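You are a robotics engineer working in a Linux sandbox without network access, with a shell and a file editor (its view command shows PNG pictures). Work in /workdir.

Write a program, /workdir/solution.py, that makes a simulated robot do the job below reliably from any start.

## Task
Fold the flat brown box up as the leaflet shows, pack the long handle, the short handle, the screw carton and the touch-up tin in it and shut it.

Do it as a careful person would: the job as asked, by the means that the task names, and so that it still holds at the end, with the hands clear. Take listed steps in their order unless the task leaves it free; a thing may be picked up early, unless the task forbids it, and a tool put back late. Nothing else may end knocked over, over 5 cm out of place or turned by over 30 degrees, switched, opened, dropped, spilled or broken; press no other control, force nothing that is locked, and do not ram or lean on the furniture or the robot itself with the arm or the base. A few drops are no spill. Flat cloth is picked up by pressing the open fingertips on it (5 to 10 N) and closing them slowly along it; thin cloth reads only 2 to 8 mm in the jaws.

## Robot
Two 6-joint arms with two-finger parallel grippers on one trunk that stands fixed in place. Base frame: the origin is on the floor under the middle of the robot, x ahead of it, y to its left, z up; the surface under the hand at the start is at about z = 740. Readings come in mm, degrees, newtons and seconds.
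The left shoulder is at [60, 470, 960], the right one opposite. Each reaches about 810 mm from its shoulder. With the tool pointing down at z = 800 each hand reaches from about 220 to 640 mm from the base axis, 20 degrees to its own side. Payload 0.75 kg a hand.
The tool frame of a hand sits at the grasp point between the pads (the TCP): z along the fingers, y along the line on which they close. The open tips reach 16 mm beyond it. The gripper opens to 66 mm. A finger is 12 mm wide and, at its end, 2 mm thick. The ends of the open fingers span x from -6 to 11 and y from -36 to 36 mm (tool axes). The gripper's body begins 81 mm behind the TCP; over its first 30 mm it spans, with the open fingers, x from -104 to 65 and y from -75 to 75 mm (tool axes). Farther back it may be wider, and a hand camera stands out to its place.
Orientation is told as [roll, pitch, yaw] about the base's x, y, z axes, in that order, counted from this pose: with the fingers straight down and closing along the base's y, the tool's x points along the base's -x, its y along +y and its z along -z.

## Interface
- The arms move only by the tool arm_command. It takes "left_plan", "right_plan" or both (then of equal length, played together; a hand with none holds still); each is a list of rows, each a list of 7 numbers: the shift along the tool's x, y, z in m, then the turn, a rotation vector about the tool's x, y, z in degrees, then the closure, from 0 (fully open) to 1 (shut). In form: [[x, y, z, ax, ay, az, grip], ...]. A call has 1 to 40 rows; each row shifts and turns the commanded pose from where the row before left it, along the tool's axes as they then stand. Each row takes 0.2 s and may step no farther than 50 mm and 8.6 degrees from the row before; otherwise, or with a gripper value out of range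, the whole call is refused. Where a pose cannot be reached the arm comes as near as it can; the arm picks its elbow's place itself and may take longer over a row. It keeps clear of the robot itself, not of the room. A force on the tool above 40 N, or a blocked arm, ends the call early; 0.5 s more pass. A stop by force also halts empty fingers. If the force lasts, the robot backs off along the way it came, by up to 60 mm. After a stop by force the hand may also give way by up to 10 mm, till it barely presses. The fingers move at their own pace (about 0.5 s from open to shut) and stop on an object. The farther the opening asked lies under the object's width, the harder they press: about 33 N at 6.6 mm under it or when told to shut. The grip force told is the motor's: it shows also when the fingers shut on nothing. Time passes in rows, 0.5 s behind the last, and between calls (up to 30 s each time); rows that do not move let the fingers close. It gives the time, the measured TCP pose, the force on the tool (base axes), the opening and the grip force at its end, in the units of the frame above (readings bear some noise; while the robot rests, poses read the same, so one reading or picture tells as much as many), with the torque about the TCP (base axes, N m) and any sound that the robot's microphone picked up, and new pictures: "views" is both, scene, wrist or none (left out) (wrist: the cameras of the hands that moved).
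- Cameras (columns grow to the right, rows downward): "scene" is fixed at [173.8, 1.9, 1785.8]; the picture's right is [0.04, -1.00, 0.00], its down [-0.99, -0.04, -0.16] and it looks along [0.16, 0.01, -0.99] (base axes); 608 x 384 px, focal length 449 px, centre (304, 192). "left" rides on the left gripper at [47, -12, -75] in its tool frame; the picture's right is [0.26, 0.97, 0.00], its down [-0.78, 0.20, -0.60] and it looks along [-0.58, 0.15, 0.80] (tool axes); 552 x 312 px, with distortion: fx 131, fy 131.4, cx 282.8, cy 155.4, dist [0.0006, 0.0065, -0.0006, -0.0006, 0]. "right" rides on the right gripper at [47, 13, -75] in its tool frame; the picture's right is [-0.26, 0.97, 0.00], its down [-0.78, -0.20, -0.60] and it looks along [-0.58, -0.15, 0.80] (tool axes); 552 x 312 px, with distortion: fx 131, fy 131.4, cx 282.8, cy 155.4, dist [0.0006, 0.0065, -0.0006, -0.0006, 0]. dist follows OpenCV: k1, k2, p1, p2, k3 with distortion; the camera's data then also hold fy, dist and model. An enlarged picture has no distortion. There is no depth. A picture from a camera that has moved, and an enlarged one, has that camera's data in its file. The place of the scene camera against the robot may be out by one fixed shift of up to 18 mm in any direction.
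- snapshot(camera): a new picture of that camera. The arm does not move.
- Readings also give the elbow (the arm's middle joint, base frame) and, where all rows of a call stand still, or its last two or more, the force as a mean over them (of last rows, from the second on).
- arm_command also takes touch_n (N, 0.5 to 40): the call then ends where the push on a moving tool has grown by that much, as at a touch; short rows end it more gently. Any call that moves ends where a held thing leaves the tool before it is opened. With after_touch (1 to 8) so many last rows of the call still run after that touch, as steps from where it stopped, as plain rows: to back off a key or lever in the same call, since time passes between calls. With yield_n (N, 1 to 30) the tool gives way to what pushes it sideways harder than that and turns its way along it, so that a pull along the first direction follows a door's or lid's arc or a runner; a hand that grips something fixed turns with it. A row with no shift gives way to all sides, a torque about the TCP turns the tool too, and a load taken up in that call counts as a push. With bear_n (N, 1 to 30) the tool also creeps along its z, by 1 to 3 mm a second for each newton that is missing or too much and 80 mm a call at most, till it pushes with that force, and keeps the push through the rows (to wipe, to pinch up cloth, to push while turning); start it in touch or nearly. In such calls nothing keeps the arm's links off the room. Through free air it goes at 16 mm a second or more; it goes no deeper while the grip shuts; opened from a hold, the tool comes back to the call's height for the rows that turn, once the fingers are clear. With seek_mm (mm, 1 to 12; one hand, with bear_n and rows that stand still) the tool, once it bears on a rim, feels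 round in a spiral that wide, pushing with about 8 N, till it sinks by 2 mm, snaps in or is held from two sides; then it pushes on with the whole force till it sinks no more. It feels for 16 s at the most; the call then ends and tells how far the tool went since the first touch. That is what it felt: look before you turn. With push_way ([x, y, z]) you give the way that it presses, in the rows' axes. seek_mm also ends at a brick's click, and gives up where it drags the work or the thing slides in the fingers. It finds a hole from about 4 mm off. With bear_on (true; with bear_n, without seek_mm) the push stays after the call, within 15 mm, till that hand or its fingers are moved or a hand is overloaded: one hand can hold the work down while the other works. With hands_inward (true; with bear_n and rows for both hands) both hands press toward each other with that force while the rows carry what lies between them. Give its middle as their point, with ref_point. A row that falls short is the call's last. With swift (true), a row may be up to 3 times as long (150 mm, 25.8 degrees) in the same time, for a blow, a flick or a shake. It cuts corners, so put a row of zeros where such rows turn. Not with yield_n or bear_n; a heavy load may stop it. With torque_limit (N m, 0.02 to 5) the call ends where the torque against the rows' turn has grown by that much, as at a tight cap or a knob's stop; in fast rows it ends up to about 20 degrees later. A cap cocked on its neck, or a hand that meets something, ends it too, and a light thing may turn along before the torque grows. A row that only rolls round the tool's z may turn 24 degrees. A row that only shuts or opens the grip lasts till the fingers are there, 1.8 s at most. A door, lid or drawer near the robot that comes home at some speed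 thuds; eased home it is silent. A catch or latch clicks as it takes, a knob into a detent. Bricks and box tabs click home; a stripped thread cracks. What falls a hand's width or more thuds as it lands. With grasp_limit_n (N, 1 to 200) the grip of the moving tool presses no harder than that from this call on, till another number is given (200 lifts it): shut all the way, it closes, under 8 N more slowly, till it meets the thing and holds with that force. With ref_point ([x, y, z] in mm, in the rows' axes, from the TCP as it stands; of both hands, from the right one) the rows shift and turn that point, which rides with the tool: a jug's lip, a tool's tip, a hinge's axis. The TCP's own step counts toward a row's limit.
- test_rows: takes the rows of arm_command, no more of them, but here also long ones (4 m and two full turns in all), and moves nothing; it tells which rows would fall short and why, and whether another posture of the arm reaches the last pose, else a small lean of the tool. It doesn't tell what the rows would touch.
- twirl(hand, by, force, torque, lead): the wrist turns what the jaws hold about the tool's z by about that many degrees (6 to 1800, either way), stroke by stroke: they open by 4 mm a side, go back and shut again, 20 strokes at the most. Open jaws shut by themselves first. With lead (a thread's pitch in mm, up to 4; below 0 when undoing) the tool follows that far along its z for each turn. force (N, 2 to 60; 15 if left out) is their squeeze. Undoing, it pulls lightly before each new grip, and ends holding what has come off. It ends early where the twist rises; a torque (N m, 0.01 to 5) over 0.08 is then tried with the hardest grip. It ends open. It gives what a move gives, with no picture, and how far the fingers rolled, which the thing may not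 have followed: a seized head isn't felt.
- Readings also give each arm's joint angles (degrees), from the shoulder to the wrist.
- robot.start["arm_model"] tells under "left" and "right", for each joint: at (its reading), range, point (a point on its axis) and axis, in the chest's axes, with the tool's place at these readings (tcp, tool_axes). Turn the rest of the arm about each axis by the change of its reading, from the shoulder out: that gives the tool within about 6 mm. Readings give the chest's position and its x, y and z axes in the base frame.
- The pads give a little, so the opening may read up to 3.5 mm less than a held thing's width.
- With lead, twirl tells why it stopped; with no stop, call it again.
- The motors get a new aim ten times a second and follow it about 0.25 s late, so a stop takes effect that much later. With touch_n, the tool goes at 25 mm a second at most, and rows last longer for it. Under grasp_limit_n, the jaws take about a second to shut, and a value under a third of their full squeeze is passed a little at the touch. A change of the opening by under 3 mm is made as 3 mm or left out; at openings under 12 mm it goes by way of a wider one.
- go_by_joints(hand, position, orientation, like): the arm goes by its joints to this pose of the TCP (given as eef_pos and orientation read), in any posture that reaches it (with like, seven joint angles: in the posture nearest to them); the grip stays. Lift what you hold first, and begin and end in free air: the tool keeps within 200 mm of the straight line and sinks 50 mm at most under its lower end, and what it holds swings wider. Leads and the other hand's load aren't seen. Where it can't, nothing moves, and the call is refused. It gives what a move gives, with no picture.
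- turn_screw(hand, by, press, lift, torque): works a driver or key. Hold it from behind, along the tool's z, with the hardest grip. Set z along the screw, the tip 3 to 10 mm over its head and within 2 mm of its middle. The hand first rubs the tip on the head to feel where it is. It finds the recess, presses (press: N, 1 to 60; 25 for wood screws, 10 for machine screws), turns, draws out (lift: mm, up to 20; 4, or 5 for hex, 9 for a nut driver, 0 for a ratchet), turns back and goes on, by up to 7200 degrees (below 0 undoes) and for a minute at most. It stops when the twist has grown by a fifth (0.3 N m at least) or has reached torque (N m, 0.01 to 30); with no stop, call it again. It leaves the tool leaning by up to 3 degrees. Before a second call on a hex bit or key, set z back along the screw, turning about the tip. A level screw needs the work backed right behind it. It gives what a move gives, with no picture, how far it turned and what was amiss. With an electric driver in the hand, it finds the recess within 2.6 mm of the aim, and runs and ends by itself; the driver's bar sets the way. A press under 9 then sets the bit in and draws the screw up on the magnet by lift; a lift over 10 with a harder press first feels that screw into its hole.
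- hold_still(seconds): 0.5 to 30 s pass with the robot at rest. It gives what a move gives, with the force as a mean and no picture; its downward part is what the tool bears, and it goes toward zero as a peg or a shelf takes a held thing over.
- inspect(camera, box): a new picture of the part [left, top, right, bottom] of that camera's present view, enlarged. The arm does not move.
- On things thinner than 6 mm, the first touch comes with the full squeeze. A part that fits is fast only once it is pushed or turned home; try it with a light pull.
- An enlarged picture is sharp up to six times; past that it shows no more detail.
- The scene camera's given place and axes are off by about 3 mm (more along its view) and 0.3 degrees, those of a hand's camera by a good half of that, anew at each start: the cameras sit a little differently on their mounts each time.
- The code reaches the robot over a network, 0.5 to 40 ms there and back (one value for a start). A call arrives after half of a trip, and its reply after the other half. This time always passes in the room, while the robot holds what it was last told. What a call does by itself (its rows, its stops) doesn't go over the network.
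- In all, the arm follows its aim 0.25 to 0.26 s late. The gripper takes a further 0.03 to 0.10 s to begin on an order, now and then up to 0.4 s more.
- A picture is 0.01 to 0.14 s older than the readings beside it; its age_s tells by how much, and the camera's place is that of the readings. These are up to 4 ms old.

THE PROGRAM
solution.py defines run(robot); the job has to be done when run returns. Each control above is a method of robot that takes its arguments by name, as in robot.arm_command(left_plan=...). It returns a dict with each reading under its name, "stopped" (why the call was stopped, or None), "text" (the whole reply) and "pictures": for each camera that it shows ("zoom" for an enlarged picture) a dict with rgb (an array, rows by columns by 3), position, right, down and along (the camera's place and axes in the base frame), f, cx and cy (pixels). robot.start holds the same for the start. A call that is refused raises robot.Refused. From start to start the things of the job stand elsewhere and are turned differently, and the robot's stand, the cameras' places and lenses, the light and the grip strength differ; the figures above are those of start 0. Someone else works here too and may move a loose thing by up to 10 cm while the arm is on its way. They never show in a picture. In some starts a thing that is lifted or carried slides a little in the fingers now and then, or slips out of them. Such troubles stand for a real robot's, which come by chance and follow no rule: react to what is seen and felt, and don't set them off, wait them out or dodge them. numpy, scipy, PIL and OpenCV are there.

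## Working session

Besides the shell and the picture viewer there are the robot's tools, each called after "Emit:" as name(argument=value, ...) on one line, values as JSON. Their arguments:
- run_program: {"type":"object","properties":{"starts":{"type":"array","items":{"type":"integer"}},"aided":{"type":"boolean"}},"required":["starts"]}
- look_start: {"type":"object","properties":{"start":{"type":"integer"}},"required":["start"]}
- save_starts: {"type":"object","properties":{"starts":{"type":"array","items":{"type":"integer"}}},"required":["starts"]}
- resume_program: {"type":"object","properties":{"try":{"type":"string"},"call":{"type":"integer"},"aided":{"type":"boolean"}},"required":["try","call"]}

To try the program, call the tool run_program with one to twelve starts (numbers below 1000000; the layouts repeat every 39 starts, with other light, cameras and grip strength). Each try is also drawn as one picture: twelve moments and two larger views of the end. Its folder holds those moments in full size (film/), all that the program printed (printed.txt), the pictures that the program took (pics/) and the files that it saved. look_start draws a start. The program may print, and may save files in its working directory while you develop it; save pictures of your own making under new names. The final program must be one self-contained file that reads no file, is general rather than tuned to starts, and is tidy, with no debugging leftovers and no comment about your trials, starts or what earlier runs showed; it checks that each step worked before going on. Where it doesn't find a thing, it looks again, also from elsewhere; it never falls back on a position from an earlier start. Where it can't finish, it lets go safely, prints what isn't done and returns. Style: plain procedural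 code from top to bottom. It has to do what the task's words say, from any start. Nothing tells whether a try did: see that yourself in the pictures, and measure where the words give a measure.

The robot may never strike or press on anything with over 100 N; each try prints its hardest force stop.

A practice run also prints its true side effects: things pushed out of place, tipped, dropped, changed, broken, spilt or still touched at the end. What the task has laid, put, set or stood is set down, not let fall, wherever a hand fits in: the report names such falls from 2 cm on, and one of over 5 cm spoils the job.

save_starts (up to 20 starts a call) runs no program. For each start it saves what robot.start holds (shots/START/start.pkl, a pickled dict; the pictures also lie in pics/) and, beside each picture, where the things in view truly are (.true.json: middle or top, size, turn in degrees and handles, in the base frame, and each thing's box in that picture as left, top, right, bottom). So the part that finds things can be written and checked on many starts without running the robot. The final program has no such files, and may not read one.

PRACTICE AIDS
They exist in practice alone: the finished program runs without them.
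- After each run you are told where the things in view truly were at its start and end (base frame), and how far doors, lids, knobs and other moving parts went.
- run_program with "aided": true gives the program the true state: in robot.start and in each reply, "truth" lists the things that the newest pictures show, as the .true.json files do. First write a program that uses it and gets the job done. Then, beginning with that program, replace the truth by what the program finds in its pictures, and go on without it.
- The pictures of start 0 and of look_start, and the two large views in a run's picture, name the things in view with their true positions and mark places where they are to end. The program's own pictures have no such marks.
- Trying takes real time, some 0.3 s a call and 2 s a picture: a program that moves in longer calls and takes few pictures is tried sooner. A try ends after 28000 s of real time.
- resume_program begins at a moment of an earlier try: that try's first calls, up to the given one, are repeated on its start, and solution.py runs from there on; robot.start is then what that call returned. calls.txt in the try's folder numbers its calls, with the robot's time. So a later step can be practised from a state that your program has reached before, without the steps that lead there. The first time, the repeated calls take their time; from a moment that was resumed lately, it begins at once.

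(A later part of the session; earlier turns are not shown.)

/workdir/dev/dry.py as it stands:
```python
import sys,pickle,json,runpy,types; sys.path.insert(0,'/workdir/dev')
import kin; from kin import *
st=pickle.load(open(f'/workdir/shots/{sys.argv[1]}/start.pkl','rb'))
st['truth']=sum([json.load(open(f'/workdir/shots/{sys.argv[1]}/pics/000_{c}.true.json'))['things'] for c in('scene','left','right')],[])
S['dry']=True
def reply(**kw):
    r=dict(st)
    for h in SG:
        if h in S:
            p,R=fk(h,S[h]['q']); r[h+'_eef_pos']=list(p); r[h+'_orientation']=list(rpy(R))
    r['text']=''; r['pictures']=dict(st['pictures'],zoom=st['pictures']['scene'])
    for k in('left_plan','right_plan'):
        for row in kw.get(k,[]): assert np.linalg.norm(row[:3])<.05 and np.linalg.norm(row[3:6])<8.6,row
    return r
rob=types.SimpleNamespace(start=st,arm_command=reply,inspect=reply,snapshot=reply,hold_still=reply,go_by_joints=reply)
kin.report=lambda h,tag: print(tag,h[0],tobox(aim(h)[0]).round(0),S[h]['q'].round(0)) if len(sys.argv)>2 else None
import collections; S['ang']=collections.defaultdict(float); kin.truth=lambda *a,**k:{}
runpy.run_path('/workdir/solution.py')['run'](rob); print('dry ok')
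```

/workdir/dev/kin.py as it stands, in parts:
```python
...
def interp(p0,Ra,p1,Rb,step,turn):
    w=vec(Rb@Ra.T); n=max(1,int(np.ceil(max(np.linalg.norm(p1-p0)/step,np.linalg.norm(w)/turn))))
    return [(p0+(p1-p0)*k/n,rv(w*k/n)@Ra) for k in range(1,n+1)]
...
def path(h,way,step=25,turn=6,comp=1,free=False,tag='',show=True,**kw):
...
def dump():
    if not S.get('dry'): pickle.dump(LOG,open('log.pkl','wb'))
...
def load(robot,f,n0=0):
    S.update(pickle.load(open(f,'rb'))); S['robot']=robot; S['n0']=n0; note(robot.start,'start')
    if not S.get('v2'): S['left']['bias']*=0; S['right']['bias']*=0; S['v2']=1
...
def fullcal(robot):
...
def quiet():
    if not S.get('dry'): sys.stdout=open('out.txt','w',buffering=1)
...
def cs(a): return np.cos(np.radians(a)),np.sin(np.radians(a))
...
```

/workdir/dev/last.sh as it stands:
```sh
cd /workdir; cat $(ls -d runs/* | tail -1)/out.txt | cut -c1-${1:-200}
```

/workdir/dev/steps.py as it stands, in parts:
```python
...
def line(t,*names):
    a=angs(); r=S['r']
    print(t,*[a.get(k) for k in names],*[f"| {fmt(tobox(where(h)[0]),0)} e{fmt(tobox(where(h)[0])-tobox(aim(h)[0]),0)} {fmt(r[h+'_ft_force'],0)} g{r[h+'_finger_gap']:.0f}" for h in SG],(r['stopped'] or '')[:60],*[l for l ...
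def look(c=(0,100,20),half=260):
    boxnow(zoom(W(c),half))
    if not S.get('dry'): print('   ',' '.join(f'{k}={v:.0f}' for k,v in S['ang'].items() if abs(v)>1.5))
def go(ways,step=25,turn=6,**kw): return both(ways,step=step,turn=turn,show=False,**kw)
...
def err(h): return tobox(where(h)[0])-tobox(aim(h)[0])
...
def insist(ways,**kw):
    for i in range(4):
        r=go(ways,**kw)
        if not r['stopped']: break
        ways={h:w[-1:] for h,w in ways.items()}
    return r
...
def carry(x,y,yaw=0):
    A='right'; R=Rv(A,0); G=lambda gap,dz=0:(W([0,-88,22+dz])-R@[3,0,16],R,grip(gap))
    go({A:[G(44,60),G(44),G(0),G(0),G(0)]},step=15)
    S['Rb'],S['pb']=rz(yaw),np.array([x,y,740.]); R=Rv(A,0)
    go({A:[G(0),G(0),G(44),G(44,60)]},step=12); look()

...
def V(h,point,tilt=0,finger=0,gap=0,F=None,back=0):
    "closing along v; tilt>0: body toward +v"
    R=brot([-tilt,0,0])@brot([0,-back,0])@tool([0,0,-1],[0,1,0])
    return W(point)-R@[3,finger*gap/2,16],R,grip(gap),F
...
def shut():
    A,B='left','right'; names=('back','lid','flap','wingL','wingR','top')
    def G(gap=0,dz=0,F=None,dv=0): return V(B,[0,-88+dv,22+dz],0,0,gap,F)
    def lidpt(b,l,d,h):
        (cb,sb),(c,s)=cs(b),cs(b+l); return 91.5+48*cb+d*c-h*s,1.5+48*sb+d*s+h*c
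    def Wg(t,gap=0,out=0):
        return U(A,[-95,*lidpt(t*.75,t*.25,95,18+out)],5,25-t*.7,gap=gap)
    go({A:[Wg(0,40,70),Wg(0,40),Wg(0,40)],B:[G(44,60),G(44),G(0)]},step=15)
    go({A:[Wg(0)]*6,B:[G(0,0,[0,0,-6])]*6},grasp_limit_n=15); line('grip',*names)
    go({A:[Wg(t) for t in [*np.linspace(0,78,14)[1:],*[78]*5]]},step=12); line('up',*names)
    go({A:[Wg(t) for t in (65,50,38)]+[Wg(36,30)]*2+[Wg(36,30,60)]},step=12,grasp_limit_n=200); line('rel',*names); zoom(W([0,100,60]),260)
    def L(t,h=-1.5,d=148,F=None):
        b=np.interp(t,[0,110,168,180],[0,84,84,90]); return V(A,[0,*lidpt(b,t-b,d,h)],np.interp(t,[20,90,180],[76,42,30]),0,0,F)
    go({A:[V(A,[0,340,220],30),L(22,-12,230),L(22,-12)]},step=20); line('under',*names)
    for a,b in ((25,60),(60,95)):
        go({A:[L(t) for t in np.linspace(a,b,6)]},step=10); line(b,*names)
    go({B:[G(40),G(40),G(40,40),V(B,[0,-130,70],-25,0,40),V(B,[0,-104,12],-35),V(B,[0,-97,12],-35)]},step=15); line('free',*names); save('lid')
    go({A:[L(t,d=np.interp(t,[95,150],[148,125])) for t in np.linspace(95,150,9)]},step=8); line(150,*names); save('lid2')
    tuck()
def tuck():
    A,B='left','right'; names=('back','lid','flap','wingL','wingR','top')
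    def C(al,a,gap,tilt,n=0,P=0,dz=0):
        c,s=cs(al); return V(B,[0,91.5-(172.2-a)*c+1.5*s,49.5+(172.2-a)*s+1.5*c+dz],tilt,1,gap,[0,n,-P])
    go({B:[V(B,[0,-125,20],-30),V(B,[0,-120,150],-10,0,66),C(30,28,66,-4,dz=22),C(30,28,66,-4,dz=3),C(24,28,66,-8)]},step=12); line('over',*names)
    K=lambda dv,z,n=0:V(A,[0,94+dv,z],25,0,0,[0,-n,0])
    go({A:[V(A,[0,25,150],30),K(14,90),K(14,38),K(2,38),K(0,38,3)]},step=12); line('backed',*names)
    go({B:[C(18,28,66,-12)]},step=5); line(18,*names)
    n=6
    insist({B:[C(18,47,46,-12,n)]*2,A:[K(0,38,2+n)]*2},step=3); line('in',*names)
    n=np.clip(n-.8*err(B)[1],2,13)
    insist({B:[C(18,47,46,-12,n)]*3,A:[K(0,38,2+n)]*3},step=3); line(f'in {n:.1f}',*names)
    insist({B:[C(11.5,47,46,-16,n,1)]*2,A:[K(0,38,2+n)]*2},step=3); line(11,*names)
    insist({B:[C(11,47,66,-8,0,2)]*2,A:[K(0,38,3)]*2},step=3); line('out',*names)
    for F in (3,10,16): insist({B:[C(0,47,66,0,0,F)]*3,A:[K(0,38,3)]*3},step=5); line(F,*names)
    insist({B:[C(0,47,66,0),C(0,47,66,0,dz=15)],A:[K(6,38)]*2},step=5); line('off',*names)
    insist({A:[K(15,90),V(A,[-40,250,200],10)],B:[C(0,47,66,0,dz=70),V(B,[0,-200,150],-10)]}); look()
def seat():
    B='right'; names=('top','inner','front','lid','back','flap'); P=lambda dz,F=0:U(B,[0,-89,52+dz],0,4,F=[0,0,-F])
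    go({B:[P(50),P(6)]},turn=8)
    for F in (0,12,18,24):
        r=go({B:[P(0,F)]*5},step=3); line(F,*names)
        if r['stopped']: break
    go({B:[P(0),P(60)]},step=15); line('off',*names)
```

Emit:
resume_program(try="049_start3", call=145, aided=true)

```text
start 3: the program ran to its end; ended at 590 s after 68 calls; force stops 0; side effects: none; picture: runs/055_start3/film.png
truly, at the start (base frame, mm): flat brown box middle [390.0, 8.0, 741.0], turned -2.0 degrees; long handle middle [390.0, -291.0, 748.0], turned 86.0 degrees; flat brown box inside top [390.0, 10.0, 743.0], turned -2.0 degrees; short handle middle [464.0, -269.0, 748.0], turned -97.0 degrees; screw carton middle [571.0, -197.0, 750.0], turned -23.0 degrees; touch-up tin middle [543.0, -325.0, 751.0], turned 74.0 degrees; flat brown box left side middle [264.0, 12.0, 741.0], turned to 0.0 degrees (shut 90.0, open 0.0); flat brown box left front ear middle [260.0, -105.0, 741.0], turned to -0.0 degrees (shut 90.0, open 0.0); flat brown box left back ear middle [268.0, 127.0, 741.0], turned to 0.0 degrees (shut 90.0, open 0.0); flat brown box front wall middle [386.0, -108.0, 741.0], turned to -0.0 degrees (shut 90.0, open 0.0); flat brown box wall top middle [385.0, -135.0, 741.0], turned to -0.0 degrees (shut 90.0, open 0.0); flat brown box back wall middle [393.0, 124.0, 741.0], turned to -0.0 degrees (shut 90.0, open 0.0); flat brown box inner wall middle [384.0, -162.0, 741.0], turned to 0.0 degrees (shut 90.0, open 0.0); flat brown box right side middle [515.0, 4.0, 741.0], turned to 0.0 degrees (shut 90.0, open 0.0); flat brown box left lid wing middle [281.0, 241.0, 741.0], turned to 0.0 degrees (shut 90.0, open 0.0); flat brown box right front ear middle [511.0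, -113.0, 741.0], turned to -0.0 degrees (shut 90.0, open 0.0)
truly, at the end (base frame, mm): flat brown box middle [391.0, -58.0, 741.0], turned -2.0 degrees; long handle middle [392.0, -4.0, 751.0], turned -1.0 degrees; flat brown box inside top [391.0, -56.0, 743.0], turned -2.0 degrees; short handle middle [352.0, -54.0, 751.0], turned -179.0 degrees; screw carton middle [389.0, -102.0, 753.0], turned -2.0 degrees; touch-up tin middle [443.0, -54.0, 754.0], turned 72.0 degrees; flat brown box wall top middle [389.0, -146.0, 790.0], turned to 80.7 degrees (shut 90.0, open 0.0); flat brown box lid flap middle [394.0, 25.0, 963.0], turned to 35.4 degrees (shut 90.0, open 0.0); flat brown box lid middle [394.0, 52.0, 863.0], turned to 49.9 degrees (shut 90.0, open 0.0); flat brown box front wall middle [389.0, -150.0, 766.0], turned to 89.5 degrees (shut 90.0, open 0.0); flat brown box inner wall middle [389.0, -142.0, 767.0], turned to 98.3 degrees (shut 90.0, open 0.0); flat brown box left lid wing middle [298.0, 36.0, 864.0], turned to 93.1 degrees (shut 90.0, open 0.0); flat brown box right lid wing middle [488.0, 31.0, 864.0], turned to 98.2 degrees (shut 90.0, open 0.0); flat brown box back wall middle [394.0, 50.0, 760.0], turned to 48.9 degrees (shut 90.0, open 0.0); flat brown box left back ear middle [319.0, 34.0, 766.0], turned to 87.5 degrees (shut 90.0, open 0.0); flat brown box right side middle [493.0, -61.0, 766.0], turned to 89.0 degrees (shut 90.0, open 0.0)
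truly, parts that move: flat brown box left side turns from 90 (shut) to 0 (open) degrees: 0 at the start, 0 to 89.4 on the way, 88.9 at the end; flat brown box left front ear turns from 90 (shut) to 0 (open) degrees: -0 at the start, -0 to -0 on the way, -0 at the end; flat brown box left back ear turns from 90 (shut) to 0 (open) degrees: 0 at the start, 0 to 90 on the way, 87.5 at the end; flat brown box front wall turns from 90 (shut) to 0 (open) degrees: -0 at the start, -0 to 90 on the way, 89.5 at the end; flat brown box wall top turns from 90 (shut) to 0 (open) degrees: -0 at the start, -0 to 82.6 on the way, 80.7 at the end; flat brown box back wall turns from 90 (shut) to 0 (open) degrees: -0 at the start, -0 to 90.5 on the way, 48.9 at the end; flat brown box inner wall turns from 90 (shut) to 0 (open) degrees: 0 at the start, 0 to 102.9 on the way, 98.3 at the end; flat brown box right side turns from 90 (shut) to 0 (open) degrees: 0 at the start, 0 to 89.3 on the way, 89 at the end
```

```bash
sh /workdir/dev/last.sh 200 | sed -n '/saved pack/,$p'
```

```text
saved pack at call 188
grip 0.2 -0.3 67.0 94.0 98.3 82.4 | [-94 234 35] e[-1 -0 -3] [1 -2 2] g2 | [1 -88 39] e[-2 -0 1] [-0 -1 12] g9 
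up 65.6 3.9 67.0 90.9 98.3 82.3 | [-92 113 148] e[2 0 -6] [-7 16 -4] g3 | [1 -89 38] e[-2 -1 0] [1 0 14] g9 
rel 19.0 -1.4 67.0 93.1 98.3 82.3 | [-93 162 159] e[1 -1 1] [-4 5 -2] g30 | [1 -88 38] e[-2 0 0] [1 1 14] g9 
under 20.5 -1.3 66.9 93.1 98.3 82.3 | [6 295 63] e[3 1 -1] [-5 1 4] g0 | [1 -89 38] e[-2 -1 0] [0 -0 15] g9 
60 52.5 5.6 66.9 93.1 98.3 82.3 | [5 213 169] e[2 -0 -3] [0 2 -5] g0 | [1 -89 38] e[-2 -1 0] [1 -0 12] g9 
95 82.9 9.1 66.9 93.1 98.3 82.3 | [4 105 204] e[1 -0 -3] [-7 7 0] g0 | [1 -89 38] e[-2 -1 0] [1 -1 14] g9 
free 83.2 9.1 66.9 93.1 98.3 80.7 | [4 104 204] e[1 -1 -3] [-6 5 -0] g0 | [1 -109 26] e[-2 -3 1] [-6 -4 4] g0 
saved lid at call 197
150 90.5 58.8 66.9 93.1 98.3 80.7 | [3 -4 127] e[0 -2 0] [-8 10 2] g0 | [2 -107 26] e[-1 -1 1] [-4 -2 3] g0 
saved lid2 at call 198
over 90.5 64.3 66.9 93.1 98.2 80.7 | [8 3 110] e[5 5 -16] [-1 6 -4] g0 | [9 -73 138] e[6 1 18] [7 3 9] g66 
backed 90.5 59.2 66.9 93.1 98.2 80.7 | [2 99 52] e[-1 -2 -1] [-6 11 3] g0 | [6 -74 136] e[3 0 15] [2 2 2] g66 
18 90.5 66.1 66.9 93.1 98.2 80.7 | [2 99 52] e[-1 -2 -1] [-7 9 3] g0 | [4 -79 115] e[1 2 11] [6 6 2] g66 
in 90.5 68.4 122.1 93.1 98.2 80.7 | [2 96 52] e[-1 -4 -0] [1 7 3] g0 | [0 -50 103] e[-3 3 3] [-8 -13 2] g47 
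in 4.0 90.5 68.5 121.7 93.1 98.2 80.7 | [2 96 52] e[-1 -4 -0] [-0 6 4] g0 | [0 -51 103] e[-3 2 2] [-7 -8 1] g47 
11 90.2 75.9 121.6 93.1 98.2 80.7 | [2 96 52] e[-1 -4 -1] [-0 5 2] g0 | [1 -56 86] e[-2 1 1] [1 -2 6] g48 
out 90.5 78.1 69.1 93.1 98.2 80.7 | [1 97 52] e[-2 -4 -1] [-4 4 2] g0 | [0 -67 85] e[-3 -1 -1] [-8 -8 1] g66 
3 90.2 87.2 29.0 93.1 98.2 80.7 | [2 97 52] e[-1 -4 -1] [-3 2 2] g0 | [1 -66 71] e[-2 0 4] [-10 -11 10] g66 
10 90.1 88.3 10.9 93.1 98.2 80.7 | [2 97 52] e[-1 -4 -1] [-3 3 1] g0 | [1 -66 69] e[-2 0 2] [-2 -2 17] g66 
16 89.9 88.7 5.7 93.1 98.2 80.7 | [2 97 51] e[-1 -4 -1] [-4 3 2] g0 | [1 -66 69] e[-2 0 2] [-1 -1 26] g66 
off 89.6 82.5 31.1 93.1 98.2 80.7 | [1 108 44] e[-2 1 -8] [7 -7 -4] g0 | [2 -66 82] e[-1 1 0] [-1 -1 -4] g66 
   box [391.3 -57.8 740. ] -1.58 res 0.5
    sideL=89 sideR=89 bearR=90 bearL=88 back=49 fearL=90 fearR=90 front=90 wingR=98 wingL=93 top=81 lid=50 inner=98 flap=35
   box [391.3 -57.8 740. ] -1.58 res 0.5
    sideL=89 sideR=89 bearR=90 bearL=88 back=49 fearL=90 fearR=90 front=90 wingR=98 wingL=93 top=81 lid=50 inner=98 flap=35
```

```bash
cd /workdir
python3 - <<'E'
s=open('dev/steps.py').read()
i=s.index("    go({A:[L(t,d=np.interp(t,[95,150]"); j=s.index("def seat()")
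s=s[:i]+'''    tuck()
def tuck():
    A,B='left','right'; names=('back','lid','flap','wingL','wingR','top')
    def L(t):
        d=np.interp(t,[95,140],[148,85]); b=min(90,t*.8); (cb,sb),(c,s)=cs(b),cs(t)
        return V(A,[0,91.5+48*cb+d*c+1.5*s,1.5+48*sb+d*s-1.5*c],np.interp(t,[95,150],[42,50]))
    go({A:[L(t) for t in np.linspace(98,150,9)]},step=8); line(150,*names)
    def C(al,a,gap,tilt,n=0,P=0,dz=0):
        c,s=cs(al); return V(B,[0,91.5-(172.2-a)*c+1.5*s,49.5+(172.2-a)*s+1.5*c+dz],tilt,1,gap,[0,n,-P])
    go({B:[V(B,[0,-125,20],-30),V(B,[0,-125,150],-10,0,66),C(32,28,66,-4,dz=22),C(32,28,66,-4,dz=3),C(23,28,66,-4)]},step=12); line('over',*names)
    K=lambda dv,z,n=0:V(A,[0,94+dv,z],25,0,0,[0,-n,0])
    go({A:[V(A,[0,45,125],45),K(14,90),K(14,38),K(2,38),K(0,38)]},step=12); line('backed',*names)
    go({B:[C(18,28,66,-4)]},step=5); line(18,*names)
    n=7
    insist({B:[C(18,46,44,-4,n)]*2,A:[K(0,38,n)]*2},step=3); line('in',*names)
    n=np.clip(n-1.*err(B)[1],2,14)
    insist({B:[C(18,46,44,-4,n)]*3,A:[K(0,38,n)]*3},step=3); line(f'in {n:.1f}',*names)
    insist({B:[C(8,46,44,-14,n,2)]*4,A:[K(0,38,n)]*4},step=3); line(8,*names)
    insist({B:[C(7,46,66,-6,0,3)]*2,A:[K(0,38,1)]*2},step=3); line('out',*names)
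    for F in (3,10,16): insist({B:[C(0,46,66,0,0,F)]*3,A:[K(0,38,3)]*3},step=5); line(F,*names)
    insist({B:[C(0,46,66,0),C(0,46,66,0,dz=15)],A:[K(6,38)]*2},step=5); line('off',*names)
    insist({A:[K(15,90),V(A,[-40,250,200],10)],B:[C(0,46,66,0,dz=70),V(B,[0,-200,150],-10)]}); look()
'''+s[j:]
open('dev/steps.py','w').write(s)
E
cat > solution.py <<'E'
import sys; sys.path.insert(0,'/workdir/dev')
from steps import *
def run(robot):
    quiet()
    if S.get('dry'): fullcal(robot); carry(390,-50)
    else: load(robot,'/workdir/runs/055_start3/lid.pkl',197)
    tuck()
    robot.hold_still(seconds=30); look()
    dump()
E
python3 dev/dry.py 3 | tail -1
```

```text
dry ok
```

Emit:
resume_program(try="055_start3", call=197, aided=true)

```text
start 3: the program ran to its end; ended at 600 s after 16 calls; force stops 0; side effects: none; picture: runs/056_start3/film.png
truly, at the start (base frame, mm): flat brown box middle [390.0, 8.0, 741.0], turned -2.0 degrees; long handle middle [390.0, -291.0, 748.0], turned 86.0 degrees; flat brown box inside top [390.0, 10.0, 743.0], turned -2.0 degrees; short handle middle [464.0, -269.0, 748.0], turned -97.0 degrees; screw carton middle [571.0, -197.0, 750.0], turned -23.0 degrees; touch-up tin middle [543.0, -325.0, 751.0], turned 74.0 degrees; flat brown box left side middle [264.0, 12.0, 741.0], turned to 0.0 degrees (shut 90.0, open 0.0); flat brown box left front ear middle [260.0, -105.0, 741.0], turned to -0.0 degrees (shut 90.0, open 0.0); flat brown box left back ear middle [268.0, 127.0, 741.0], turned to 0.0 degrees (shut 90.0, open 0.0); flat brown box front wall middle [386.0, -108.0, 741.0], turned to -0.0 degrees (shut 90.0, open 0.0); flat brown box wall top middle [385.0, -135.0, 741.0], turned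 to -0.0 degrees (shut 90.0, open 0.0); flat brown box back wall middle [393.0, 124.0, 741.0], turned to -0.0 degrees (shut 90.0, open 0.0); flat brown box inner wall middle [384.0, -162.0, 741.0], turned to 0.0 degrees (shut 90.0, open 0.0); flat brown box right side middle [515.0, 4.0, 741.0], turned to 0.0 degrees (shut 90.0, open 0.0); flat brown box left lid wing middle [281.0, 241.0, 741.0], turned to 0.0 degrees (shut 90.0, open 0.0); flat brown box right front ear middle [511.0, -113.0, 741.0], turned to -0.0 degrees (shut 90.0, open 0.0)
truly, at the end (base frame, mm): flat brown box middle [392.0, -56.0, 741.0], turned -1.0 degrees; long handle middle [392.0, -2.0, 751.0], turned -1.0 degrees; flat brown box inside top [392.0, -54.0, 743.0], turned -1.0 degrees; short handle middle [353.0, -52.0, 751.0], turned -179.0 degrees; screw carton middle [390.0, -100.0, 753.0], turned -1.0 degrees; touch-up tin middle [444.0, -51.0, 754.0], turned 72.0 degrees; flat brown box wall top middle [390.0, -144.0, 790.0], turned to 80.7 degrees (shut 90.0, open 0.0); flat brown box front wall middle [390.0, -147.0, 766.0], turned to 89.5 degrees (shut 90.0, open 0.0); flat brown box inner wall middle [390.0, -140.0, 767.0], turned to 98.3 degrees (shut 90.0, open 0.0); flat brown box lid flap middle [391.0, -137.0, 763.0], turned to 88.5 degrees (shut 90.0, open 0.0); flat brown box lid middle [392.0, -51.0, 786.0], turned to 91.8 degrees (shut 90.0, open 0.0); flat brown box back wall middle [394.0, 36.0, 766.0], turned to 90.3 degrees (shut 90.0, open 0.0); flat brown box left back ear middle [320.0, 34.0, 766.0], turned to 89.8 degrees (shut 90.0, open 0.0); flat brown box right lid wing middle [487.0, -55.0, 768.0], turned to 98.2 degrees (shut 90.0, open 0.0); flat brown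 box left lid wing middle [296.0, -51.0, 767.0], turned to 93.1 degrees (shut 90.0, open 0.0); flat brown box left side middle [291.0, -53.0, 766.0], turned to 89.4 degrees (shut 90.0, open 0.0)
truly, parts that move: flat brown box left side turns from 90 (shut) to 0 (open) degrees: 0 at the start, 0 to 89.4 on the way, 89.4 at the end; flat brown box left front ear turns from 90 (shut) to 0 (open) degrees: -0 at the start, -0 to -0 on the way, -0 at the end; flat brown box left back ear turns from 90 (shut) to 0 (open) degrees: 0 at the start, 0 to 90 on the way, 89.8 at the end; flat brown box front wall turns from 90 (shut) to 0 (open) degrees: -0 at the start, -0 to 90 on the way, 89.5 at the end; flat brown box wall top turns from 90 (shut) to 0 (open) degrees: -0 at the start, -0 to 82.6 on the way, 80.7 at the end; flat brown box back wall turns from 90 (shut) to 0 (open) degrees: -0 at the start, -0 to 90.5 on the way, 90.3 at the end; flat brown box inner wall turns from 90 (shut) to 0 (open) degrees: 0 at the start, 0 to 102.9 on the way, 98.3 at the end; flat brown box right side turns from 90 (shut) to 0 (open) degrees: 0 at the start, 0 to 89.4 on the way, 89.4 at the end
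```

```bash
sh /workdir/dev/last.sh 200
```

```text
150 90.5 60.1 66.9 93.1 98.3 80.7 | [3 30 103] e[0 -1 -1] [-6 7 4] g0 | [2 -107 26] e[-1 -1 1] [-4 -3 3] g0 
over 90.5 64.9 66.9 93.1 98.3 80.7 | [4 29 102] e[1 -2 -2] [-2 4 3] g0 | [2 -74 123] e[-1 1 2] [2 3 3] g66 
backed 90.5 65.6 66.9 93.1 98.3 80.7 | [3 100 51] e[0 -1 -2] [-7 8 2] g0 | [2 -75 121] e[-1 0 0] [1 1 3] g66 
18 90.5 69.8 66.9 93.1 98.2 80.7 | [3 100 50] e[0 -1 -2] [-6 7 2] g0 | [1 -78 111] e[-2 1 2] [2 3 4] g66 
in 90.0 69.7 114.9 93.1 98.2 80.7 | [3 99 51] e[-0 -2 -2] [-1 11 2] g0 | [-1 -50 107] e[-4 1 3] [-9 -18 4] g45 
in 6.1 89.9 69.9 115.3 93.1 98.2 80.7 | [3 99 51] e[-0 -2 -2] [-6 14 4] g0 | [-1 -50 107] e[-4 1 3] [-8 -15 3] g45 
8 88.6 81.4 115.1 93.1 98.2 80.7 | [3 99 51] e[0 -1 -2] [-5 12 4] g0 | [-1 -58 81] e[-4 0 2] [7 1 0] g45 
out 90.5 83.0 94.9 93.1 98.2 80.7 | [4 99 51] e[1 -2 -2] [-2 1 2] g0 | [-1 -69 76] e[-4 -1 -3] [-9 -7 1] g66 
3 90.5 90.0 90.3 93.1 98.2 80.7 | [2 98 50] e[-1 -3 -2] [-4 8 1] g0 | [-1 -69 65] e[-4 -1 -2] [-7 -7 2] g66 
10 90.5 91.7 88.7 93.1 98.2 80.7 | [2 98 50] e[-1 -3 -2] [-4 6 0] g0 | [-2 -70 61] e[-5 -3 -6] [-4 -4 8] g66 
16 90.5 91.7 88.7 93.1 98.2 80.7 | [2 98 50] e[-1 -3 -2] [-4 7 2] g0 | [-2 -70 61] e[-5 -2 -6] [5 4 20] g66 
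off 90.3 91.8 88.5 93.1 98.2 80.7 | [3 108 45] e[-0 1 -7] [7 -7 -4] g0 | [1 -68 82] e[-2 -1 -0] [-2 -2 -6] g66 
   box [392.2 -55.8 740. ] -1.26 res 0.6
    sideL=89 sideR=89 bearR=90 bearL=90 back=90 fearL=90 fearR=90 front=90 wingR=98 wingL=93 top=81 lid=92 inner=98 flap=88
   box [392.2 -55.8 740. ] -1.29 res 0.7
    sideL=89 sideR=89 bearR=90 bearL=90 back=90 fearL=90 fearR=90 front=90 wingR=98 wingL=93 top=81 lid=92 inner=98 flap=88
```

```bash
cd /workdir; ls; ls dev; wc -l dev/*.py solution.py
```

```text
dev
pics
runs
shots
solution.py
start0
__pycache__
cal1.py
cal2.py
dry.py
e1.py
e2.py
fr.py
fr2.py
fr3.py
kin.py
kp.py
last.sh
leaf.py
lib0.py
model0.py
mont.py
rect.py
steps.py
tips.py
tl.py
top.py
x_doubleV.py
   80 dev/cal1.py
   45 dev/cal2.py
   18 dev/dry.py
   28 dev/e1.py
   18 dev/e2.py
   35 dev/fr.py
   26 dev/fr2.py
   19 dev/fr3.py
  245 dev/kin.py
   19 dev/kp.py
   12 dev/leaf.py
   49 dev/lib0.py
   52 dev/model0.py
   13 dev/mont.py
   23 dev/rect.py
  283 dev/steps.py
   44 dev/tips.py
    8 dev/tl.py
   21 dev/top.py
   27 dev/x_doubleV.py
    9 solution.py
 1074 total
```

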